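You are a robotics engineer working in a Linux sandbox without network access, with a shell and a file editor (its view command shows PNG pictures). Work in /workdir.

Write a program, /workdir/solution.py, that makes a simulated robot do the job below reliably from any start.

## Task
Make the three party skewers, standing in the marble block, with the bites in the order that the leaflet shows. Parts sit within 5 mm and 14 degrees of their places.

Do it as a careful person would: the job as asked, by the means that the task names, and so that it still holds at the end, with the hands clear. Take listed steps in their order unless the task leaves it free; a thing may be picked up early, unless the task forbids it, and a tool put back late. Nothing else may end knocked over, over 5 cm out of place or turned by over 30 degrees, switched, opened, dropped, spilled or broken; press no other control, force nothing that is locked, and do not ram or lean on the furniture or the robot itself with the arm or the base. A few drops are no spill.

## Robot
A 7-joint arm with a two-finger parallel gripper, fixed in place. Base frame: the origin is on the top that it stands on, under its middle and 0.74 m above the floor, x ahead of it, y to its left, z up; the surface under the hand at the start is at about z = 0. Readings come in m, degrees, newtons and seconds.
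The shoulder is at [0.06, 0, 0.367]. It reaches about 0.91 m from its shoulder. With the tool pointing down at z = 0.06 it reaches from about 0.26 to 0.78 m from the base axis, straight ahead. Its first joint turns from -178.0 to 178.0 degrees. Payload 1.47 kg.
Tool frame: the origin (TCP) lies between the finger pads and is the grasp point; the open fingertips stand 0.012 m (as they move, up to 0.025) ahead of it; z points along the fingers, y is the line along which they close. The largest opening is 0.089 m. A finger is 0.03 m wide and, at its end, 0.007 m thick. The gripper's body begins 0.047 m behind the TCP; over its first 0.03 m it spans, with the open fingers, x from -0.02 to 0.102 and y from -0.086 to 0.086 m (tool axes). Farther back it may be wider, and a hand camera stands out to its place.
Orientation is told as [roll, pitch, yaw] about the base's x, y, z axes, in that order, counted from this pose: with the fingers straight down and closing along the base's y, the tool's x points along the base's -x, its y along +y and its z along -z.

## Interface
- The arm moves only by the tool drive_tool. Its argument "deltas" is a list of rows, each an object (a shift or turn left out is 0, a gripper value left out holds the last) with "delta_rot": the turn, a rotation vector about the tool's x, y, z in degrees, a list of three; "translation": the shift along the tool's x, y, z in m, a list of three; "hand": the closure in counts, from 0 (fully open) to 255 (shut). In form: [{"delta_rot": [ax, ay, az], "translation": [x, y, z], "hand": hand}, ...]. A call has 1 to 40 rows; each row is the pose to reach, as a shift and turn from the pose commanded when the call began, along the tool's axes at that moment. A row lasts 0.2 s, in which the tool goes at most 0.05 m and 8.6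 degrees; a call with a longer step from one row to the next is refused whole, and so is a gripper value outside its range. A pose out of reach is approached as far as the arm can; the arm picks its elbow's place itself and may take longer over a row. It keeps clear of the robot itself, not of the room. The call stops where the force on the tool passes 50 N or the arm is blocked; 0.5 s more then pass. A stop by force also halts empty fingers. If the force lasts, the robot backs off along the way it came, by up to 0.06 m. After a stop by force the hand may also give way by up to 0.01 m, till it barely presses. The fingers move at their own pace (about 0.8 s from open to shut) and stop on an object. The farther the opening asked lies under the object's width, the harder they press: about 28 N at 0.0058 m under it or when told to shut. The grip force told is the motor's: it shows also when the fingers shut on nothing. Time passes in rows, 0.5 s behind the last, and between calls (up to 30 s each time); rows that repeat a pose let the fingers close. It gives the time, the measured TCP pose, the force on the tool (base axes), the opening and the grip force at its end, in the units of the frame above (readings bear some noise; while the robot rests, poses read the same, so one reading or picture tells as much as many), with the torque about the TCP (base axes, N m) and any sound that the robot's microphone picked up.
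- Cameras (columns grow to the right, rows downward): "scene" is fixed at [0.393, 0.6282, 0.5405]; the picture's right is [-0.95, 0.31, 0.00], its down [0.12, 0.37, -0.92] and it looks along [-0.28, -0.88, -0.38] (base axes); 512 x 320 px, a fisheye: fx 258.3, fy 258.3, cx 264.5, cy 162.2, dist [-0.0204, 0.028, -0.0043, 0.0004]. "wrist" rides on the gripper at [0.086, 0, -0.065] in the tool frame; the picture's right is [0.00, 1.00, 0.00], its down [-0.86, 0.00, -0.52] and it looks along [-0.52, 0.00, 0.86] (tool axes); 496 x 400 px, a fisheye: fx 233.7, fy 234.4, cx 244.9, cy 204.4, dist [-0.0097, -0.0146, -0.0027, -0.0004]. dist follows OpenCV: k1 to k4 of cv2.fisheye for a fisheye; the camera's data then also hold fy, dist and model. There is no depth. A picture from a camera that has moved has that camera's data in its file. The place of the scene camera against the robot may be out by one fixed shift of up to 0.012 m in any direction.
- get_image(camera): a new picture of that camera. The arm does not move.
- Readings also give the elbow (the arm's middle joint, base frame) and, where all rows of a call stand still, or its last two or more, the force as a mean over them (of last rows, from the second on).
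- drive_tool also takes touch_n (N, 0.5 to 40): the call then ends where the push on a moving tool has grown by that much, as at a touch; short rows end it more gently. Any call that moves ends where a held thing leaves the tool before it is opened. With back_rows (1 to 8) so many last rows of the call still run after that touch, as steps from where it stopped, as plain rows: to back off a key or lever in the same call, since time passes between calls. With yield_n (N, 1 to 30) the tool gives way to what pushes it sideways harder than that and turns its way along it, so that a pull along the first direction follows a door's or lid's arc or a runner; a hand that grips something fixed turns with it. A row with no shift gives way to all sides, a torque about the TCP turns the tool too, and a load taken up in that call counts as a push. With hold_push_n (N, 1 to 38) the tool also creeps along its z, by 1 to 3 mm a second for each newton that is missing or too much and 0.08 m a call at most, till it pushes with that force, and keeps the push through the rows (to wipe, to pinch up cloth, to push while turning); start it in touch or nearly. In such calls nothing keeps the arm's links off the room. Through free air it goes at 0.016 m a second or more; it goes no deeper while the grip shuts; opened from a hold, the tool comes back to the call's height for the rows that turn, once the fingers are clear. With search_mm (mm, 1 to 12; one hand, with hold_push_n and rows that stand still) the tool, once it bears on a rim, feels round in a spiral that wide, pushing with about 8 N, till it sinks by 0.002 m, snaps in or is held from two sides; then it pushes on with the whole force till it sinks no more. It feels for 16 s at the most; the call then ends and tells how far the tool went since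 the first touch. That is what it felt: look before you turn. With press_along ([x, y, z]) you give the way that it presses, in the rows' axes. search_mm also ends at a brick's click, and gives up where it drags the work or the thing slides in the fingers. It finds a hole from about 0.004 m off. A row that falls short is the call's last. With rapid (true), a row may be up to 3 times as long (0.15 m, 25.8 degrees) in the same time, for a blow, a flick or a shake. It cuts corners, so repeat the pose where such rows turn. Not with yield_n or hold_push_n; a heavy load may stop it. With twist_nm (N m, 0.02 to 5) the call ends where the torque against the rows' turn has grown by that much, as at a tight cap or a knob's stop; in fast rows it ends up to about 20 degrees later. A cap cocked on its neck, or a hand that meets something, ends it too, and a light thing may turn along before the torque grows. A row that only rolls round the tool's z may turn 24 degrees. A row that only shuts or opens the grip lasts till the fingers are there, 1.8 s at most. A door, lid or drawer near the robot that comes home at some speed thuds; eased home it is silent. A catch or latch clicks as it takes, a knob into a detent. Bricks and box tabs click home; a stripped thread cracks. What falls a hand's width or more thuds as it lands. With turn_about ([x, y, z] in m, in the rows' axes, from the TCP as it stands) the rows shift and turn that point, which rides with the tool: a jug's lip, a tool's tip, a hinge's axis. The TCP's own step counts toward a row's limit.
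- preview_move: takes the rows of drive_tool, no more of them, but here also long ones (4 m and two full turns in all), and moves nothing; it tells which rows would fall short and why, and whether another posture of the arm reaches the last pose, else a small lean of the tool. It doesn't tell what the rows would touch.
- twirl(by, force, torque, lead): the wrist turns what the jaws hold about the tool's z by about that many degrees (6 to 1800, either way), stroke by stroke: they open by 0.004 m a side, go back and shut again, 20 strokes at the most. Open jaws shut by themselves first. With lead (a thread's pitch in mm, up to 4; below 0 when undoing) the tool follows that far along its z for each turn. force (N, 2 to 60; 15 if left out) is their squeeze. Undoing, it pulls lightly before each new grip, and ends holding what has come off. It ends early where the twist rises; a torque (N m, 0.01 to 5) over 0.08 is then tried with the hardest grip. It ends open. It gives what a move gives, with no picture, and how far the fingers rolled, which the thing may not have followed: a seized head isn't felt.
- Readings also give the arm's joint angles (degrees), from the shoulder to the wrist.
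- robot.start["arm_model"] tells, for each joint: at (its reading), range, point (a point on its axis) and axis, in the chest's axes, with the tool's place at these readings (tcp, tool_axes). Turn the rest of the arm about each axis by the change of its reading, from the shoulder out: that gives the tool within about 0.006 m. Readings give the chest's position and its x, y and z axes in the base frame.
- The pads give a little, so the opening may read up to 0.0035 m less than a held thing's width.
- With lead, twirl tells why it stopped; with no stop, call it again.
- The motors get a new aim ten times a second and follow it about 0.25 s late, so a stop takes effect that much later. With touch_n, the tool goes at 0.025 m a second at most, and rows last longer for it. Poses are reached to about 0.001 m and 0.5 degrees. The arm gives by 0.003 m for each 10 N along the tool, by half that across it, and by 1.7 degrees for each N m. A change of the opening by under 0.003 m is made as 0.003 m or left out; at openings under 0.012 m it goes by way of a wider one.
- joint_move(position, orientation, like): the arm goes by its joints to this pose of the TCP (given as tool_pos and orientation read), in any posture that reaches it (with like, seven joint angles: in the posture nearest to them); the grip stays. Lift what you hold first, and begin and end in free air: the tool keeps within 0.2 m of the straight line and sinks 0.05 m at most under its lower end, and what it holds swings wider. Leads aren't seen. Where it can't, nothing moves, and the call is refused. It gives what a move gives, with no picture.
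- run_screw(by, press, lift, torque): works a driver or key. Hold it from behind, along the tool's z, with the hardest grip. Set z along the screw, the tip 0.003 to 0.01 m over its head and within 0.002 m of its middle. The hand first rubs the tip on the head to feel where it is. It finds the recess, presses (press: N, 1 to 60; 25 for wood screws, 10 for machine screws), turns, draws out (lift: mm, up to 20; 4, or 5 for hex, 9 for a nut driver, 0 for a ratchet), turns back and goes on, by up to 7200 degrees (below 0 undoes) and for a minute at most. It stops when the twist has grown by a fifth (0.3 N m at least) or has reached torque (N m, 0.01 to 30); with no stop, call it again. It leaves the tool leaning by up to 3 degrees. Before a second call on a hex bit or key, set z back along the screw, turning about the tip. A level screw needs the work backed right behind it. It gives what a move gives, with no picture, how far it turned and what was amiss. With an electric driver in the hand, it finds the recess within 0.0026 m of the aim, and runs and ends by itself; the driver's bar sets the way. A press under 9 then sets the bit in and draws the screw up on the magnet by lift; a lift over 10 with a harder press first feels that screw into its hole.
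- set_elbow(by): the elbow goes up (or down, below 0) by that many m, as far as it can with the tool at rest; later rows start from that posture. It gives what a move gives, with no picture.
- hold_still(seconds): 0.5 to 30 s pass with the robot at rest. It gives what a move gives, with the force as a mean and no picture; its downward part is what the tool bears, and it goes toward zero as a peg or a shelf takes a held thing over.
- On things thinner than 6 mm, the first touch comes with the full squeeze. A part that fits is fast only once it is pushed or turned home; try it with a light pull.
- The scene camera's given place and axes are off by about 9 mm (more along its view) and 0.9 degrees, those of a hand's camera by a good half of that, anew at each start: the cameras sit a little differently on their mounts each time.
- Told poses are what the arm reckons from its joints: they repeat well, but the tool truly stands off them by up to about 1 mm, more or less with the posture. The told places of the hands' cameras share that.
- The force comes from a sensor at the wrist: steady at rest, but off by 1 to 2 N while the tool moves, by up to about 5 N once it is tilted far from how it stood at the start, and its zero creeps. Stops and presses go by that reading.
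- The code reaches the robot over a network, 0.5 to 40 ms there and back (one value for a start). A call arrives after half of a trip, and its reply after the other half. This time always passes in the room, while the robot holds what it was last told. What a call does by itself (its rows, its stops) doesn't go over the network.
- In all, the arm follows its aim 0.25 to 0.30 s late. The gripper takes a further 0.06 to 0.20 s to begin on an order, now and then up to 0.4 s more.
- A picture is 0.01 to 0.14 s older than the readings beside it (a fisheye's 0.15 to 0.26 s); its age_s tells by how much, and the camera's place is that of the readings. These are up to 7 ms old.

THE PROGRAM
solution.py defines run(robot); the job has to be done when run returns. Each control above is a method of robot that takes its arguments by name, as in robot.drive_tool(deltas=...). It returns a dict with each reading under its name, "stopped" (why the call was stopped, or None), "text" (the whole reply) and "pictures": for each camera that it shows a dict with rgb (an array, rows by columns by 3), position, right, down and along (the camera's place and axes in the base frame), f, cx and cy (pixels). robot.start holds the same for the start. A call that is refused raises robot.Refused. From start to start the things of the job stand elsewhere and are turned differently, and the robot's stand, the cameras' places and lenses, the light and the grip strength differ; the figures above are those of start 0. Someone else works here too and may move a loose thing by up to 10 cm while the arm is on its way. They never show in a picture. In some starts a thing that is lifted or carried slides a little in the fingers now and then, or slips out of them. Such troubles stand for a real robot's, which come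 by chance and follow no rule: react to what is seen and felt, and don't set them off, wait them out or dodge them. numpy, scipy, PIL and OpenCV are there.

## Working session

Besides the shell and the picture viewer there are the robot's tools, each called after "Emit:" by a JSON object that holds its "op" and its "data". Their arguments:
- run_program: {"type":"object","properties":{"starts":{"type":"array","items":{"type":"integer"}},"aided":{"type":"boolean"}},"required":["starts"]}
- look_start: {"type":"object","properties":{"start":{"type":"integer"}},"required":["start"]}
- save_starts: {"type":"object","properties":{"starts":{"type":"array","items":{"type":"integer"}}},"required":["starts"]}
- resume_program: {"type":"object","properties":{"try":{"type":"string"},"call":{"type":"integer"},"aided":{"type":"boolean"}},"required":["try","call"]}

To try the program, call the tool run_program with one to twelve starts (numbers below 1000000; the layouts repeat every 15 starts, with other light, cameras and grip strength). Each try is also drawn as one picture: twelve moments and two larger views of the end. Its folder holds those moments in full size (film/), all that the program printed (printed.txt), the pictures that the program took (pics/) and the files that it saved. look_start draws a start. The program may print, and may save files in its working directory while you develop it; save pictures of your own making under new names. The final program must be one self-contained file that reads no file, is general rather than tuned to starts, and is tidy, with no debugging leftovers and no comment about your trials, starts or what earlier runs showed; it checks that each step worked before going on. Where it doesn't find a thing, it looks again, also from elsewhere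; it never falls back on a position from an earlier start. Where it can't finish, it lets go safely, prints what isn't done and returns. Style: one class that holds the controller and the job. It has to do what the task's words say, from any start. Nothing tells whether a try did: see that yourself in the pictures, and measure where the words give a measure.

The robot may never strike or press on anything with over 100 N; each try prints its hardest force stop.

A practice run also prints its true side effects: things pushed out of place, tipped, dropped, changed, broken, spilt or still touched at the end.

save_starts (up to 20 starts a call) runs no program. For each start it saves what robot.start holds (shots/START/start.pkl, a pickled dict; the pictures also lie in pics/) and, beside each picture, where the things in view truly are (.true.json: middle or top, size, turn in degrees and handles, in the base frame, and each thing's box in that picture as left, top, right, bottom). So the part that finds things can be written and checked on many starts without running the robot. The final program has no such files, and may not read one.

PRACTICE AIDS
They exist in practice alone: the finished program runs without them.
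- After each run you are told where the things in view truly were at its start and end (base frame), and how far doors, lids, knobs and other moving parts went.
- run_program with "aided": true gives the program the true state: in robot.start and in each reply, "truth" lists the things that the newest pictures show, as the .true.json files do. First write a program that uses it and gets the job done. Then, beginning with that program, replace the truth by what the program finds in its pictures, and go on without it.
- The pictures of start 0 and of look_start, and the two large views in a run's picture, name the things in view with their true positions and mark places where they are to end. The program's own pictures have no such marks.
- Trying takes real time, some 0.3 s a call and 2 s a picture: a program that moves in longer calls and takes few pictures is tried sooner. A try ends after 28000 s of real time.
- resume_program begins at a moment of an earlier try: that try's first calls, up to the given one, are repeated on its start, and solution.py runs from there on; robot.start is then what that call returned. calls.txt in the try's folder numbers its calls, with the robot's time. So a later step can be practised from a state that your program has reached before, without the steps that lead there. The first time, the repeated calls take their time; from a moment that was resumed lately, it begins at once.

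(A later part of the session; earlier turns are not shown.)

```bash
cd /workdir/dev; cat p0.py p1.py
```

```text
"""Makes three party skewers in the marble block, with the bites in the order that the leaflet shows.

All seeing is done with the wrist camera, whose place on the hand is first measured against the block. Things are found
by their colour and measured by fitting their outlines to the edges in the pictures. The picks are stood in the block,
then the bites are threaded on layer by layer, and each is checked in a picture. What has been moved or has slipped out
of the fingers is searched for and taken up again.

Lengths are in metres and angles in degrees, in the base frame unless tool axes are named. A thing is a record with
its `kind`, its `centre` and its `frame`, a matrix whose columns are its own axes.
"""
from itertools import product
from types import SimpleNamespace as Record

import cv2
import numpy as np
from scipy.optimize import least_squares
from scipy.sparse.csgraph import dijkstra
from scipy.spatial.transform import Rotation

AHEAD, LEFT, UP = np.eye(3)
FLAT = np.array([1.0, 1.0, 0.0])
ALL_SIDES = np.arange(0, 360, 30)

# The hand, in tool axes, and the heights that it works at.
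TOOL_DOWN = np.diag([-1.0, 1.0, -1.0])
FULL_OPENING, FINGERTIP, FINGER_HALF_WIDTH, PALM = 0.0887, 0.025, 0.015, -0.047
CAMERA_IN_TOOL = np.array([0.086, 0.0, -0.065])
CAMERA_SIGHT = np.array([-0.516, 0.0, 0.857])
SURVEY_HEIGHT, HIGHEST = 0.33, 0.35

# The kit. A size is a width and a height.
TRAY_HALF = np.array([0.11, 0.14, 0.0])
TRAY_FLOOR, TRAY_RIM = 0.004, 0.011
HOLDER_HALF = np.array([0.085, 0.015, 0.0])
HOLDER_TOP, HOLDER_PITCH = 0.018, 0.06
BLOCK_HALF = np.array([0.105, 0.0375, 0.016])
BLOCK_TOP, VEIN_STEP = 0.032, 0.001
HOLE_PITCH, HOLE_RADIUS, HOLE_FLOOR = 0.0702, 0.0064, 0.008
PICK_LENGTH, GUARD_TOP, HANDLE_WIDTH = 0.14, 0.04, 0.012
PICK_TIP = HOLE_FLOOR + PICK_LENGTH
PICK_RISES = np.array([-6, 0, 6, 12, 19, 27, 35, 43, 51, 59, 66, 73, 80, 87])
SIZES = {"cheddar": (0.023, 0.020), "salami": (0.030, 0.016), "cucumber": (0.033, 0.016),
         "tomato": (0.028, 0.023), "mozzarella": (0.028, 0.022), "olive": (0.021, 0.021),
         "pick": (0.004, PICK_LENGTH)}
BORES = {"cheddar": 0.0065, "salami": 0.0075, "cucumber": 0.0075, "tomato": 0.008, "mozzarella": 0.008, "olive": 0.008}
ROUND = ("tomato", "mozzarella", "olive")

# Colours: a tray's redness and yellowness against the table, and each bite's hue, depth of colour and paleness.
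TRAY_TINT = np.array([-0.23, -0.31])
COLOURS = {"cheddar": (20, 1.65, 0.1), "salami": (3, 0.72, 0.15), "cucumber": (93, 1.0, 0.66),
           "tomato": (2, 1.35, 0.1), "mozzarella": (41, 0.5, 1.35), "olive": (68, 0.28, 0.15)}
CUCUMBER_RIND = (100, 0.08, 0.04)

# The leaflet, its drawing of the finished block, and the inks of the bites there as parts of the paper's white.
LEAFLET_HALF = np.array([0.21, 0.15, 0.0])
LEAFLET_SLOPE = 60.5
DRAWN_SCALE, DRAWN_SLANT = 0.4, 0.1
PRINTED = {"cheddar": (0.63, 0.36, 0.18), "salami": (0.38, 0.18, 0.17), "cucumber": (0.22, 0.26, 0.18),
           "tomato": (0.6, 0.19, 0.17), "mozzarella": (0.74, 0.72, 0.67), "olive": (0.37, 0.35, 0.19)}
ORDERS = list(product(PRINTED, repeat=4))

# The opening to ask for, so that a thing is held and not dented.
SQUEEZES = {"cheddar": 0.0205, "salami": 0.0267, "cucumber": 0.0292, "tomato": 0.0229, "mozzarella": 0.0227,
            "olive": 0.0169, "pick": 0.0}

# Ways to hold a thing: how far off its middle (across the fingers, along its axis), how much wider the fingers open,
# how far they reach below it, and what the planner charges for it. The tilts of a thing in the hand have charges too,
# and so has the detour of setting it down to take it afresh.
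GRASP_LEANS = (30, 0, 38, 10, 20, -10, -20, -30, -38, 50, -50, 60)
BITE_HOLDS = [Record(across=across, along=0, play=play, dip=dip, cost=cost) for across, play, dip, cost in (
    (None, 0.014, 0.02, 0), (0, 0.009, 0.02, 9), (0.007, 0.008, 0.02, 12), (-0.007, 0.008, 0.02, 12),
    (0.011, 0.006, 0.02, 20), (-0.011, 0.006, 0.02, 20), (None, 0.006, 0.009, 20), (0, 0.006, 0.003, 22))]
PICK_HOLDS = [Record(across=0, along=along, play=play, dip=dip, cost=cost) for along, play, dip, cost in (
    (0.042, 0.02, 0.02, 0), (0.008, 0.02, 0.02, 5), (0.042, 0.011, 0.02, 12), (0.025, 0.011, 0.02, 12),
    (-0.005, 0.016, 0.02, 12), (0.042, 0.011, 0.006, 18), (0.02, 0.011, 0.006, 20), (-0.054, 0.012, 0.02, 0),
    (-0.048, 0.008, 0.003, 8))]
BITE_TILTS = {-60: 14, -38: 6, -30: 4, -20: 5, -10: 7, 0: 7, 10: 6, 20: 3, 30: 0, 38: 1, 50: 5, 60: 7, 78: 12}
PICK_TILTS = {-60: 14, -35: 6, -20: 3, -10: 1.5, 0: 0, 10: 0.5, 20: 1.5, 30: 2.5, 60: 7, 90: 14}
DETOUR = 30

# The steps by which a hole or a tip is felt for, and how often a thing is tried.
PROBES = [(0, 0), (0, 1), (0, -1), (1, 0), (-1, 0), (2, 0), (-2, 0), (1, 1), (-1, -1), (1, -1), (-1, 1)]
ATTEMPTS = 12


# Geometry

def altered(record, **changes):
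    return Record(**{**vars(record), **changes})


def turn(axis, degrees):
    """The rotation about a unit axis, for one angle or many."""
    cross = np.cross(np.eye(3), axis)
    angle = np.radians(degrees)[..., None, None]
    return np.eye(3) + np.sin(angle) * cross + (1 - np.cos(angle)) * (cross @ cross)


def compass(heading):
    return turn(UP, heading) @ AHEAD


def heading_of(vector):
    return np.degrees(np.arctan2(vector[..., 1], vector[..., 0]))


def wrap(degrees, period=360.0):
    return (degrees + period / 2) % period - period / 2


def fan(heading, *spreads):
    """A heading, and those that lie the given angles to either side of it."""
    return heading + np.r_[0, np.outer(spreads, [-1, 1]).ravel()]


def length(vector):
    return np.linalg.norm(vector, axis=-1)


def attitude(heading, tilt):
    """Tool axes with the camera's side facing `heading` and raised by `tilt`."""
    return turn(UP, np.add(heading, 180.0)) @ TOOL_DOWN @ turn(LEFT, tilt)


def leaning(axis):
    """The axes of a thing whose own z lies along `axis` and whose y is level."""
    return turn(UP, heading_of(axis)) @ turn(LEFT, np.degrees(np.arccos(np.clip(axis[..., 2], -1, 1))))


def upright(thing):
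    return thing.frame[2, 2] > 0.985


def seating(thing, axes):
    """By how much a thing's axis leans along the fingers' faces, and how far it is twisted out of them, in degrees."""
    axis = axes.T @ thing.frame[:, 2]
    if thing.kind != "pick" and axis[2] > 0:
        axis = -axis
    twist = np.degrees(np.arcsin(min(abs(axis[1]), 1)))
    if thing.kind == "cheddar" and upright(thing):
        twist = abs(wrap(heading_of(axes[:, 1]) - heading_of(thing.frame[:, 1]), 90))
    return round(np.degrees(np.arctan2(axis[0], -axis[2]))), twist


def box(centre, half, axes=np.eye(3)):
    return np.asarray(centre, float), np.asarray(half, float), axes


def block_at(centre, frame):
    return Record(kind="block", centre=centre * FLAT, frame=frame)


def bounds(thing):
    width, height = SIZES[thing.kind]
    return box(thing.centre, np.maximum([width / 2, width / 2, height / 2], 0.006), thing.frame)


def distance_from(boxes, points):
    """How far each point lies outside the nearest box; negative inside."""
    least = np.full(points.shape[:-1], np.inf)
    for centre, half, axes in boxes:
        beyond = np.abs((points - centre) @ axes) - half
        least = np.minimum(least, length(np.maximum(beyond, 0)) + np.minimum(beyond.max(-1), 0))
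    return least


def floor_height(floors, points):
    """How high the top lies that a thing at each of these points would rest on."""
    tops = [floor[1][2] * (distance_from([floor], points * FLAT) <= 0) for floor in floors]
    return np.max([np.zeros(points.shape[:-1])] + tops, 0)


def hand_spheres(opening):
    """Spheres (x, y, z, radius) that cover the hand and wrist, in tool axes."""
    side = [(x, opening / 2 + 0.004, z, 0.0045) for x in (-0.011, 0, 0.011) for z in (0.021, 0.011)]
    side += [(x, opening / 2 + 0.008, z, 0.008) for x in (-0.008, 0.008) for z in (-0.001, -0.015)]
    side += [(x, opening / 2 + 0.022, z, 0.011) for x in (-0.005, 0.005) for z in (-0.025, -0.04)]
    side += [(x, y, -0.06, 0.013) for x in (-0.01, 0.01) for y in (0.008, 0.024, 0.04)]
    side += [(0, opening / 2 + 0.033, -0.06, 0.01), (0, 0.027, -0.085, 0.029), (0, 0.018, -0.115, 0.035),
             (-0.046, 0.012, -0.092, 0.017), (-0.046, 0.012, -0.114, 0.017)]
    middle = [(0, 0, -0.085, 0.029), (0.05, 0, -0.118, 0.009), (0.067, 0, -0.104, 0.009), (0.089, 0, -0.081, 0.023)]
    middle += [(0, 0, z, 0.044) for z in (-0.15, -0.19, -0.23, -0.255)]
    return np.array(side + [(x, -y, z, r) for x, y, z, r in side] + middle)

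# Pictures

def project(view, points):
    """The pixels at which the fisheye shows the points."""
    local = (points - view.eye) @ view.axes
    radius = length(local[..., :2]) + 1e-9
    angle = np.arctan2(radius, local[..., 2])
    bent = angle * np.polyval(view.lens, np.minimum(angle, 1.3) ** 2)
    return local[..., :2] * (bent / radius)[..., None] * view.focus + view.middle


def mounted(view, mount):
    """The view with its camera shifted and turned, in the camera's own axes."""
    spin = Rotation.from_rotvec(mount[3:]).as_matrix()
    return altered(view, eye=view.eye + view.axes @ mount[:3], axes=view.axes @ spin)


def make_view(picture, mount, hand):
    """A picture with its camera's place, put right by `mount`, and a mask of what the spheres of `hand` leave free."""
    told = Rotation.from_matrix(np.array([picture["right"], picture["down"], picture["along"]]).T)
    view = Record(eye=np.array(picture["position"]), axes=told.as_matrix(), rgb=np.float32(picture["rgb"]),
                  focus=np.array([picture["f"], picture["fy"]]), middle=np.array([picture["cx"], picture["cy"]]),
                  lens=[*picture["dist"][::-1], 1])
    view = mounted(view, mount)
    height, width = view.rgb.shape[:2]
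    view.free = np.zeros((height, width), np.float32)
    cv2.circle(view.free, (width // 2, height // 2), width // 2 - 10, 1, -1)
    view.free[height * 7 // 8:] = 0
    for pixel, sphere in zip(project(view, hand[:, :3]), hand):
        radius = 2 + view.focus[0] * sphere[3] / length(sphere[:3] - view.eye)
        cv2.circle(view.free, np.int32(pixel).tolist(), int(radius), 0, -1)
    view.edges = [edge_map(view.rgb, blur) for blur in (1.3, 0.5)]
    return view


def edge_map(rgb, blur):
    """Products of the picture's slopes, at twice its size, from which the contrast across any line follows."""
    grey = rgb.mean(2)
    vivid = cv2.resize(2 * rgb - grey[..., None], None, fx=2, fy=2, interpolation=cv2.INTER_CUBIC)
    vivid = cv2.GaussianBlur(vivid, (0, 0), 2 * blur)
    right, down = (cv2.Scharr(vivid, -1, dx, 1 - dx) * (0.5 + blur) / 16 for dx in (1, 0))
    light = cv2.resize(cv2.GaussianBlur(grey, (0, 0), 4), None, fx=2, fy=2) + 30
    return np.dstack([(right ** 2).sum(2), (down ** 2).sum(2), (right * down).sum(2)]) / light[..., None] ** 2


def sample(image, pixels):
    flat = np.float32(pixels).reshape(-1, pixels.shape[-2], 2)
    return cv2.remap(image, flat, None, cv2.INTER_LINEAR).reshape(pixels.shape[:-1] + image.shape[2:])


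def mean_over(image, region):
    """For each pixel, the image's mean over a region round it."""
    return cv2.filter2D(image, -1, np.float32(region / region.sum()), borderType=cv2.BORDER_CONSTANT)


def tint(rgb):
    """Redness, yellowness and brightness on scales that the light only shifts."""
    red, green, blue = np.moveaxis(np.log(rgb + 4), -1, 0)
    return np.stack([red - green, green - blue, green], -1)


def patch(centre, axes, half, step):
    """A grid of points on the plane of the first two axes."""
    across, along = (np.arange(-round(h / step), round(h / step) + 1) * step for h in half)
    return centre + across[None, :, None] * axes[:, 0] + along[:, None, None] * axes[:, 1]


# Outlines

def circle(radius, height=0.0, count=24):
    return compass(np.arange(count) * 360 / count) * radius + UP * height


def shape(kind, standing=False):
    """The convex parts of a thing as points, and its sharp rims with the way each faces, in its own axes."""
    corners = np.array([[1, 1, 0], [-1, 1, 0], [-1, -1, 0], [1, -1, 0]])
    if kind == "block":
        top = corners * BLOCK_HALF + UP * BLOCK_TOP
        holes = [(circle(HOLE_RADIUS, BLOCK_TOP) + AHEAD * HOLE_PITCH * slot, UP) for slot in (-1, 0, 1)]
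        return [np.vstack([top, top * FLAT])], [(top, UP)] + holes
    if kind == "hole":
        return [], [(circle(HOLE_RADIUS, BLOCK_TOP), UP)]
    if kind == "tray":
        return [corners * TRAY_HALF + UP * TRAY_RIM], []
    if kind == "holder":
        top = corners * HOLDER_HALF + UP * HOLDER_TOP
        return [np.vstack([top, top * FLAT + UP * TRAY_FLOOR])], [(top, UP)]
    if kind == "leaflet":
        return [(corners + LEFT) * LEAFLET_HALF @ turn(AHEAD, LEAFLET_SLOPE).T], []
    if kind == "pick":
        foot, guard = (HOLDER_TOP - TRAY_FLOOR) * standing - PICK_LENGTH / 2, GUARD_TOP - PICK_LENGTH / 2
        parts = ([(0.002, guard), (0.002, 0.06)], [(0.009, guard - 0.0005), (0.009, guard)],
                 [(0.0057 if standing else 0.0037, foot), (0.0057, foot + 0.004), (0.0057, guard)])
        return [np.vstack([circle(*ring) for ring in part]) for part in parts], []
    radius, half = np.array(SIZES[kind]) / 2
    if kind in ROUND:
        levels = np.sin(np.linspace(-1.1, 1.1, 9))
        rings = [circle(radius * np.sqrt(1 - level ** 2), half * level / levels[-1]) for level in levels]
    else:
        rings = [(corners * radius if kind == "cheddar" else circle(radius)) + UP * z for z in (-half, half)]
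    bore = BORES[kind] / 2
    rims = [(circle(bore, half), UP), (circle(bore, -half), -UP)]
    return [np.vstack(rings)], rims + ([] if kind in ROUND else [(rings[0], -UP), (rings[1], UP)])


def outline(view, thing):
    """Points along the edges that a thing shows, and the pixel and the way across the edge at each."""
    parts, rims = shape(thing.kind, upright(thing) and thing.centre[2] < HOLDER_TOP + PICK_LENGTH / 2)
    loops = []
    for part in parts:
        points = thing.centre + part @ thing.frame.T
        local = (points - view.eye) @ view.axes
        hull = cv2.convexHull(np.float32(local[:, :2] / np.maximum(local[:, 2:], 0.01)), returnPoints=False)
        loops.append(points[hull[:, 0]])
    for rim, facing in rims:
        points = thing.centre + rim @ thing.frame.T
        sight = view.eye - points.mean(0)
        if sight @ thing.frame @ facing > 0.15 * length(sight):
            loops.append(points)
    points, ahead = [], []
    for loop in loops:
        loop = np.vstack([loop, loop[:1]])
        run = np.r_[0, np.cumsum(length(np.diff(project(view, loop), axis=0)))]
        stations = np.linspace(0, run[-1], int(np.clip(run[-1] / 2, 12, 90)), endpoint=False)
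        for found, shift in ((points, 0), (ahead, 0.2)):
            found.append(np.stack([np.interp(stations + shift, run, column) for column in loop.T], 1))
    points = np.vstack(points)
    pixels = project(view, points)
    across = (project(view, np.vstack(ahead)) - pixels) @ [[0, 1], [-1, 0]]
< truncated lines 314-425 >
...ss):
        points = guess[6:9] * FLAT + marks @ turn(UP, guess[8]).T
        return np.array([project(mounted(view, guess[:6]), points) for view in views]) - seen

    middling = sightings[len(sightings) // 2]
    guess = np.r_[np.zeros(6), middling.centre[:2], heading_of(middling.frame[:, 0])]
    for scale in (8, 1):
        guess = least_squares(lambda x: np.r_[misses(x).ravel(), x[:3] / 0.02, x[3:6] / 0.04], guess,
                              loss="cauchy", f_scale=scale, x_scale="jac").x
    return guess[:6], block_at(guess[6:9], turn(UP, guess[8])), length(misses(guess)).mean(1)


def read_recipe(view, leaflet):
    """How badly each order of four bites fits each skewer in the leaflet's drawing of the finished block."""
    step, face = 0.0005, leaflet.frame @ turn(AHEAD, LEAFLET_SLOPE)
    pixels = project(view, patch(leaflet.centre + face @ (LEAFLET_HALF * LEFT), face, LEAFLET_HALF[:2], step))
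    free, ink = sample(view.free, pixels), sample(view.rgb, pixels)
    ink /= cv2.blur(cv2.morphologyEx(cv2.blur(ink, (9, 9)), cv2.MORPH_CLOSE, np.ones((101, 101))), (41, 41)) + 1
    right, up, _ = np.moveaxis(patch(np.zeros(3), np.eye(3), (0.05, 0.05), step), -1, 0)
    up = up + DRAWN_SLANT * right
    drawn = (np.abs(right) < 0.044) & (np.abs(up) < 0.011)
    around = (np.abs(right) < 0.05) & (np.abs(up) < 0.016) & ~drawn
    pitch = DRAWN_SCALE * HOLE_PITCH
    stacks = (np.abs(wrap(right, pitch)) < 0.004) & (np.abs(right) < 0.04) & (np.abs(up - 0.027) < 0.015)
    dark, vivid = np.clip(1 - ink.max(2), 0, 0.7), np.ptp(ink, axis=2)
    means = [mean_over(image * free, region)
             for image, region in ((dark, drawn), (dark, around), (vivid, stacks), (1, stacks | drawn))]
    score = (means[0] - means[1] + means[2]) * (means[3] > 0.99)
    row, column = np.unravel_index(score.argmax(), score.shape)
    heights = DRAWN_SCALE * np.array([[SIZES[kind][1] for kind in order] for order in ORDERS]) + 0.0004
    levels = (heights.cumsum(1)[..., None] - heights[..., None] * [0.35, 0.5, 0.65]).reshape(len(ORDERS), -1)
    printed = np.repeat([[PRINTED[kind] for kind in order] for order in ORDERS], 3, 1)
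    ink, costs = cv2.blur(ink, (11, 1)), []
    for offset in (-pitch, 0, pitch):
        rows = row + (0.0112 + levels - DRAWN_SLANT * offset) / step + np.arange(-2, 3)[:, None, None]
        seen = sample(ink, np.stack([np.full_like(rows, column + offset / step), rows], -1))
        costs.append(length(np.sqrt(seen) - np.sqrt(printed)).mean(2).min(0))
    return np.array(costs) if score.max() > 0.55 else None


def best_recipe(costs):
    """The three orders that fit best and use every kind of bite twice, and by how much they beat the next."""
    fits = []
    for picks in product(*costs.argsort(1)[:, :25]):
        orders = [ORDERS[k] for k in picks]
        if sorted(sum(orders, ())) == sorted(2 * list(PRINTED)):
            fits.append((costs[range(3), picks].sum(), orders))
    fits = sorted(fits) + [(costs.min(1).sum() + 0.1, None)] * 2
    return fits[0][1], fits[1][0] - fits[0][0]


def find_trays(view, block):
    """The trays near the block, oblongs bluer than the table round it, and their colour, which serves as white."""
    step, trays = 0.006, []
    grid = patch(block.centre + UP * TRAY_RIM, np.eye(3), (0.55, 0.55), step)
    pixels = project(view, grid)
    free, colour = sample(view.free, pixels), tint(sample(view.rgb, pixels))
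    beside = (np.abs((grid - block.centre) @ block.frame) < BLOCK_HALF + [0.03, 0.08, 1]).all(2)
    colour -= np.median(colour[beside & (free > 0.5)], 0)
    blue = free * (np.clip(2.2 - length(colour[..., :2] - TRAY_TINT) / 0.1, 0, 1) * (colour[..., 2] > -0.5) - 0.4)
    offsets, scores = patch(np.zeros(3), np.eye(3), (0.21, 0.21), step), []
    for heading in range(0, 180, 6):
        beyond = (np.abs(offsets @ turn(UP, heading)) - TRAY_HALF)[..., :2].max(2)
        inside, ring = beyond < 0, (beyond > 0) & (beyond < 0.025)
        scores.append(mean_over(blue, inside) - mean_over(blue, ring))
    scores = np.array(scores)
    for _ in range(2):
        heading, row, column = np.unravel_index(scores.argmax(), scores.shape)
        tray = Record(kind="tray", centre=grid[row, column] - UP * TRAY_RIM, frame=turn(UP, 6 * heading))
        tray = fit_twice([view], tray, on_table(0.02, 5), on_table(0.006, 2, 0.008))
        inner = project(view, patch(tray.centre, tray.frame, TRAY_HALF[:2] * 0.9, 0.01))
        shown = sample(view.free, inner) > 0.5
        if scores.max() > 0.35 and tray.support > 0.45 and shown.mean() > 0.65:
            tray.centre, tray.colour = tray.centre * FLAT, np.median(tint(sample(view.rgb, inner))[shown], 0)
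            trays.append(tray)
        scores[:, length(grid - grid[row, column]) < 0.25] = -1
    return trays


def colour_misfit(view, centre, white, dark):
    """For each kind of bite, how unlike it the spot round `centre` is in hue, depth of colour and paleness.

    The light is judged by the nearest ground that is not on the boxes `dark`.
    """
    spot = project(view, centre + np.vstack([circle(radius) for radius in (0.005, 0.007, 0.009)]))
    ring = centre + np.vstack([circle(radius) for radius in (0.028, 0.05, 0.07)])
    ring = project(view, ring[distance_from(dark, ring * FLAT) > 0.008][:24])
    light = np.median(sample(view.rgb, ring)[:, 1]) + 4
    red, green, blue = ((sample(view.rgb, spot) + 4) / light / np.exp([white[0], 0, -white[1]])).T ** 2.2
    chroma = np.array([np.percentile(red - green, 65), np.percentile(green - blue, 65)])
    seen = np.array([heading_of(chroma), np.log(length(chroma) + 0.01), np.median(blue)])
    misfits = {kind: length((seen - [hue, np.log(depth), pale]) / [8, 0.3, 0.25])
               for kind, (hue, depth, pale) in COLOURS.items()}
    hue, depth, pale = CUCUMBER_RIND
    misfits["cucumber"] = min(misfits["cucumber"], length((seen - [hue, np.log(depth), pale]) / [16, 0.4, 0.06]))
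    return misfits


def find_spots(view, reach, crowded):
    """Places where something of a bite's size differs in colour from all round it; closer set on `crowded` boxes."""
    step, sight = 0.002, view.axes[:, 2]
    grid = patch(view.eye + sight * (0.016 - view.eye[2]) / sight[2], np.eye(3), (reach, reach), step)
    pixels = project(view, grid)
    free, colour = sample(view.free, pixels), tint(sample(view.rgb, pixels)) * np.float32([2, 2, 0.8])
    free *= length(grid - view.eye) < 1.6 * view.eye[2]
    inner, outer = cv2.GaussianBlur(colour, (0, 0), 0.005 / step), cv2.GaussianBlur(colour, (0, 0), 0.003 / step)
    shifts = np.int32(np.round(circle(0.024, count=10)[:, :2] / step))
    contrast = np.sort([length(inner - np.roll(outer, shift, (0, 1))) for shift in shifts], 0)[1]
    contrast = cv2.GaussianBlur(contrast, (0, 0), 1.5) * cv2.erode(free, np.ones((21, 21)))
    near, far = (cv2.dilate(contrast, np.ones((size, size))) for size in (7, 15))
    return grid[(contrast > 0.13) & (contrast == np.where(distance_from(crowded, grid) < 0.01, near, far))]


def bore_shade(views, bite, bores):
    """For many directions of a bite's bore, how much darker its mouth looks in the pictures than the food round it."""
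    frames, shade = leaning(bores), 0.0
    for view in views:
        facing = bores @ (view.eye - bite.centre) / length(view.eye - bite.centre)
        mouths = bite.centre + bores * np.sign(facing)[:, None] * SIZES[bite.kind][1] / 2
        inner, outer = (project(view, mouths[:, None] + circle(radius, count=12) @ frames.swapaxes(1, 2))
                        for radius in (0.0015, 0.006))
        dark, light = (np.log(sample(view.rgb, ring)[..., :2].max(2) + 4) for ring in (inner, outer))
        weight = np.clip(np.abs(facing) / 0.3 - 1, 0, 1) * sample(view.free, inner).min(1)
        shade = shade + weight * np.tanh(2 * (np.percentile(light, 30, axis=1) - dark.mean(1)))
    return shade


def find_attitude(views, bite):
    """A bite that may have tipped over, with the attitude that pictures from several sides show."""
    for reach in (0.008, 0.003):
        bite = fit(views, bite, on_table(reach, 0, reach))
    bores = np.concatenate([turn(UP, np.arange(0, 360, 8)) @ turn(LEFT, lean) @ UP for lean in range(2, 100, 8)])
    shades, frames, guesses = bore_shade(views, bite, bores), [bite.frame], []
    for _ in range(3):
        frames.append(leaning(bores[shades.argmax()]))
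        shades[np.abs(bores @ frames[-1][:, 2]) > 0.9] = -np.inf
    for frame in frames:
        guess = altered(bite, frame=frame)
        for reach in (0.004, 0.002):
            guess = fit(views, guess, any_way(guess, reach))
        guess.shade = bore_shade(views, guess, guess.frame[None, :, 2])[0]
        guesses.append(guess)
    return max(guesses, key=lambda guess: guess.support + 0.2 * guess.shade)


def ridge(left, middle, right):
    """From 0 to 1, how much a colour stands out from those on both sides of it."""
    left, right = (middle - left) * np.float32([1.5, 1.5, 1]), (middle - right) * np.float32([1.5, 1.5, 1])
    strength = np.maximum(np.sqrt(np.maximum((left * right).sum(-1), 0)) - length(left - right) / 4 - 0.03, 0)
    return strength / (strength + 0.08)


def find_streaks(view, grid, screens):
    """Thin straight streaks of about a pick's length over a square grid, each as its middle and direction."""
    pixels, size, streaks = project(view, grid), len(grid), []
    sights = np.linspace(grid[::6, ::6], 0.4 * grid[::6, ::6] + 0.6 * view.eye, 12)
    unscreened = cv2.resize(np.float32(distance_from(screens, sights).min(0) >= 0.004), (size, size))
    flat = np.dstack([tint(sample(view.rgb, pixels)), sample(view.free, pixels) * unscreened])
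    for heading in range(0, 180, 4):
        spin = cv2.getRotationMatrix2D((size // 2, size // 2), heading, 1)
        turned = cv2.blur(cv2.warpAffine(flat, spin, (size, size)), (7, 1))
        sides = [np.roll(turned, shift, 0) for shift in (-4, 0, 4)]
        line = cv2.blur(ridge(*(side[..., :3] for side in sides)) * sides[0][..., 3] * sides[2][..., 3], (45, 1))
        line -= 0.7 * cv2.dilate(np.maximum(np.roll(line, 80, 1), np.roll(line, -80, 1)), np.ones((5, 1)))
        for row, column in np.argwhere((line > 0.15) & (line == cv2.dilate(line, np.ones((15, 41))))):
            offset = np.array([column - size // 2, row - size // 2, 0]) * length(grid[0, 1] - grid[0, 0])
            middle = grid[size // 2, size // 2] + turn(UP, heading) @ offset
            streaks.append((line[row, column], middle, compass(heading)))
    kept = []
    for _, middle, along in sorted(streaks, key=lambda streak: -streak[0]):
        if len(kept) < 12 and all(length(middle - other) > 0.02 for other, _ in kept):
            kept.append((middle, along))
    return kept


def pick_support(views, feet, rods, white):
    """For many picks, given by their feet and directions, how clearly the pictures show rod and brown handle."""
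    marks = []
    for handle, start, end, radius in ((False, 0.05, 0.135, 0.002), (True, 0.004, 0.034, 0.006)):
        points = feet[:, None] + rods[:, None] * np.linspace(start, end, 10)[:, None]
        total, count = 0.0, 0.0
        for view in views:
            side, distance = np.cross(rods, feet - view.eye)[:, None], length(points - view.eye)
            shift = side * ((radius + 0.01 * distance) / length(side))[..., None]
            pixels = [project(view, points + shift * k) for k in (-1, 0, 1)]
            colours = [tint(sample(view.rgb, spot)) - white for spot in pixels]
            brown = np.clip((colours[1][..., 0] - 0.2) / 0.15, 0, 1)
            shown = sample(view.free, pixels[1]) * (length(side) > 0.25 * distance)
            fitting = brown * (0.3 + ridge(*colours)) if handle else (1 - brown / 2) * ridge(*colours)
            total, count = total + (shown * fitting).sum(1), count + shown.sum(1)
        marks.append(total / np.maximum(count, 15))
    return marks[0] * marks[1]


def find_pick(views, around, white, floors, sockets, screens, earlier=()):
    """The likeliest pick that stands, leans or lies round a place, clear of the screens.

    The guard of a standing pick hides much of its handle, so its outline alone may vouch for it.
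    """
    feet = patch(around * FLAT, np.eye(3), (0.2, 0.2), 0.0025).reshape(-1, 3)
    feet = feet[length((feet[:, None] - sockets) * FLAT).min(1) > 0.008]
    feet = np.vstack([feet + UP * floor_height(floors, feet)[:, None], sockets])
    groups = [(feet, np.tile(UP, (len(feet), 1)))]
    grid = patch(around * FLAT + UP * 0.012, np.eye(3), (0.27, 0.27), 0.0015)
    for view in views:
        for middle, along in find_streaks(view, grid, screens):
            sights = middle + along * np.arange(-0.13, 0.13, 0.004)[:, None] - view.eye
            heights = floor_height(floors, view.eye + sights) + HANDLE_WIDTH / 2
            feet = view.eye + sights * ((heights - view.eye[2]) / sights[:, 2])[:, None]
            normal = np.cross(along, view.eye - middle)
            rods = turn(normal / length(normal), np.r_[PICK_RISES, 180 - PICK_RISES]) @ along
            groups.append((np.repeat(feet, len(rods), 0), np.tile(rods, (len(feet), 1))))
    guesses = []
    for feet, rods in groups:
        centres = feet + rods * PICK_LENGTH / 2
        guards, tips = feet + rods * GUARD_TOP, feet + rods * PICK_LENGTH
        possible = (guards[:, 2] > floor_height(floors, guards) + 0.007) & (tips[:, 2] > floor_height(floors, tips))
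        apart = distance_from(screens, centres + rods * np.array([-0.05, -0.01, 0.03])[:, None, None]).max(0) > 0.006
        marks = pick_support(views, feet, rods, white) * apart * possible
        best = marks.argmax()
        guesses.append(Record(kind="pick", centre=centres[best], frame=leaning(rods[best]), likeness=marks[best]))
    guesses = sorted(guesses, key=lambda pick: -pick.likeness)[:4] + list(earlier)
    guesses = [fit_twice(views, pick, leeway_of(pick, 0.006), leeway_of(pick, 0.002)) for pick in guesses]
    for pick in guesses:
        rod = pick.frame[None, :, 2]
        pick.likeness = pick_support(views, pick.centre - rod * PICK_LENGTH / 2, rod, white)[0]
    pick = max(guesses, key=lambda pick: pick.support + pick.likeness)
    return altered(pick, likeness=max(pick.likeness, upright(pick) * (pick.support - 0.1)))


def find_holder(views, trays):
    """The picks' holder: the brownest strip that runs across a tray."""
    guesses = []
    for view, tray in product(views, trays):
        grid = patch(tray.centre + UP * HOLDER_TOP, tray.frame, (HOLDER_HALF[0], TRAY_HALF[1] - 0.02), 0.002)
        pixels = project(view, grid)
        brown = sample(view.free, pixels) * (tint(sample(view.rgb, pixels)) - tray.colour)[..., :2].min(2).clip(0, 0.4)
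        strips = np.convolve(brown.mean(1), np.ones(15) / 15, "same")
        guesses.append((strips.max(), grid[strips.argmax()].mean(0) * FLAT, tray.frame))
    _, centre, frame = max(guesses, key=lambda guess: guess[0])
    return fit(views, Record(kind="holder", centre=centre, frame=frame), on_table(0.012, 3))
```

```bash
cd /workdir/dev; sed -n 125,245p p1.py
```

```text
        for found, shift in ((points, 0), (ahead, 0.2)):
            found.append(np.stack([np.interp(stations + shift, run, column) for column in loop.T], 1))
    points = np.vstack(points)
    pixels = project(view, points)
    across = (project(view, np.vstack(ahead)) - pixels) @ [[0, 1], [-1, 0]]
    shown = sample(view.free, pixels) > 0.5
    return points[shown], pixels[shown], (across / (length(across)[:, None] + 1e-9))[shown]


def clarity(edges, pixels, across):
    """From 0 to 1, how clear an edge runs through each pixel at right angles to `across`."""
    xx, yy, xy = np.moveaxis(sample(edges, 2 * pixels + 0.5), -1, 0)
    cos, sin = np.moveaxis(np.float32(across), -1, 0)
    power = np.abs(xx * cos ** 2 + yy * sin ** 2 + 2 * xy * cos * sin)
    contrast = np.maximum(np.sqrt(power) - 1.5 * np.sqrt(np.abs(xx + yy - power)) - 0.01, 0)
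    return contrast / (contrast + 0.06)


def fit(views, thing, leeway, pull=0.01):
    """The thing, shifted and turned within the rows of `leeway` to where its edges match the pictures best.

    Its `support` tells, from 0 to 1, how much of its outline the pictures show there.
    """
    random, leeway = np.random.default_rng(0), np.array(leeway)
    found = altered(thing, support=0.0)
    leaders = np.zeros((1, len(leeway)))
    for spread, count, sharp, kept in ((1, 2500, 0, 10), (0.2, 800, 0, 3), (0.1, 500, 1, 1), (0.03, 300, 1, 1)):
        tries = np.resize(leaders, (count, len(leeway))) + spread * random.uniform(-1, 1, (count, len(leeway)))
        marks = []
        for view in views:
            points, pixels, across = outline(view, found)
            if len(points) > 10:
                nudges = leeway[:, None, :3] + np.cross(leeway[:, None, 3:], points - found.centre)
                effect = 100 * (project(view, points + 0.01 * nudges) - pixels)
                marks.append(clarity(view.edges[sharp], pixels + np.tensordot(tries - leaders[0], effect, 1), across))
        if not marks:
            break
        support = np.hstack(marks).mean(1)
        ranks = np.argsort(pull * (tries ** 2).sum(1) - support)
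        leaders, found.support = tries[ranks[:kept]], support[ranks[0]]
        found.centre = thing.centre + leaders[0] @ leeway[:, :3]
        found.frame = Rotation.from_rotvec(leaders[0] @ leeway[:, 3:]).as_matrix() @ thing.frame
    return found


def fit_twice(views, thing, coarse, fine):
    return fit(views, fit(views, thing, coarse), fine)


def on_table(reach, swing=0.0, rise=0.0):
    """Leeway for a thing that may have been shifted over the table and turned on it."""
    rows = np.diag([reach, reach, rise, 0, 0, np.radians(swing)])
    return rows[rows.any(1)]


def any_way(thing, reach):
    """Leeway for a thing that may have been shifted and tilted in any direction."""
    tilts = thing.frame.T[:2] * reach / (0.07 if thing.kind == "pick" else 0.02)
    return np.block([[np.eye(3) * reach, np.zeros((3, 3))], [np.zeros((2, 3)), tilts]])


def leeway_of(thing, reach):
    return on_table(reach, 10 if thing.kind == "cheddar" else 0) if upright(thing) else any_way(thing, reach)


# Finding things

def find_block(view, around, reach):
    """The marble block: an oblong that is paler in colour than the table along both its sides."""
    step, guesses = 0.003, []
    grid = patch(around * FLAT + UP * BLOCK_TOP, np.eye(3), (reach + 0.11,) * 2, step)
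    pixels = project(view, grid)
    free, colour = sample(view.free, pixels), tint(sample(view.rgb, pixels))
    warmth = colour[..., :2].sum(2)
    veins = np.minimum(np.abs(colour[..., 2] - cv2.blur(colour[..., 2], (5, 5))), 0.1)
    offsets = patch(np.zeros(3), np.eye(3), (0.13, 0.13), step)
    for heading in range(0, 180, 5):
        along, across, _ = np.moveaxis(offsets @ turn(UP, heading), -1, 0)
        means = []
        for image, region in ((warmth, (np.abs(along) < 0.1) & (np.abs(across) < 0.034)),
                              (warmth, (np.abs(along) < 0.09) & (np.abs(across - 0.06) < 0.018)),
                              (warmth, (np.abs(along) < 0.09) & (np.abs(across + 0.06) < 0.018)),
                              (veins, (np.abs(along) < 0.1) & (np.abs(across) < 0.034))):
            seen = mean_over(free, region)
            means.append(np.where(seen > 0.5, mean_over(free * image, region) / (seen + 1e-6), np.nan))
        score = np.nan_to_num(np.minimum(means[1], means[2]) - means[0] + 2 * means[3], nan=-1)
        guesses.append((score.max(), heading, grid.reshape(-1, 3)[score.argmax()] * FLAT))
    _, heading, centre = max(guesses, key=lambda guess: guess[0])
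    return fit_twice([view], block_at(centre, turn(UP, heading)), on_table(0.03, 5), on_table(0.008, 3, 0.012))


def veins_of(view, block, margin=0.0):
    """The fine pattern of light and dark on the block's top and a margin round it."""
    top = patch(block.centre * FLAT + UP * BLOCK_TOP, block.frame, BLOCK_HALF[:2] + margin, VEIN_STEP)
    pixels = project(view, top)
    light = tint(sample(view.rgb, pixels))[..., 2]
    detail = cv2.GaussianBlur(light, (0, 0), 1) - cv2.GaussianBlur(light, (0, 0), 4)
    return np.tanh(12 * detail) * sample(view.free, pixels)


def match_block(view, block, veins, reach, swing):
    """The block, shifted and turned to where the picture shows its known veins best."""
    guesses = []
    for frame in turn(UP, np.arange(-swing, swing + 1, 2)) @ block.frame:
        scores = cv2.matchTemplate(veins_of(view, altered(block, frame=frame), reach), veins, cv2.TM_CCORR_NORMED)
        down, right = (np.unravel_index(scores.argmax(), scores.shape) - (np.array(scores.shape) - 1) / 2) * VEIN_STEP
        centre = block.centre + frame @ [right, down, 0]
        guesses.append(altered(block, centre=centre, frame=frame, likeness=scores.max()))
    return max(guesses, key=lambda guess: guess.likeness)


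def solve_mount(views, sightings):
    """The camera's true place on the hand and the block's on the table, and how many pixels each sighting is off."""
    marks = patch(UP * BLOCK_TOP, np.eye(3), (0.09, 0.03), 0.03).reshape(-1, 3)[::2]
    seen = np.array([project(view, block.centre + marks @ block.frame.T) for view, block in zip(views, sightings)])

    def misses(guess):
        points = guess[6:9] * FLAT + marks @ turn(UP, guess[8]).T
        return np.array([project(mounted(view, guess[:6]), points) for view in views]) - seen

    middling = sightings[len(sightings) // 2]
```

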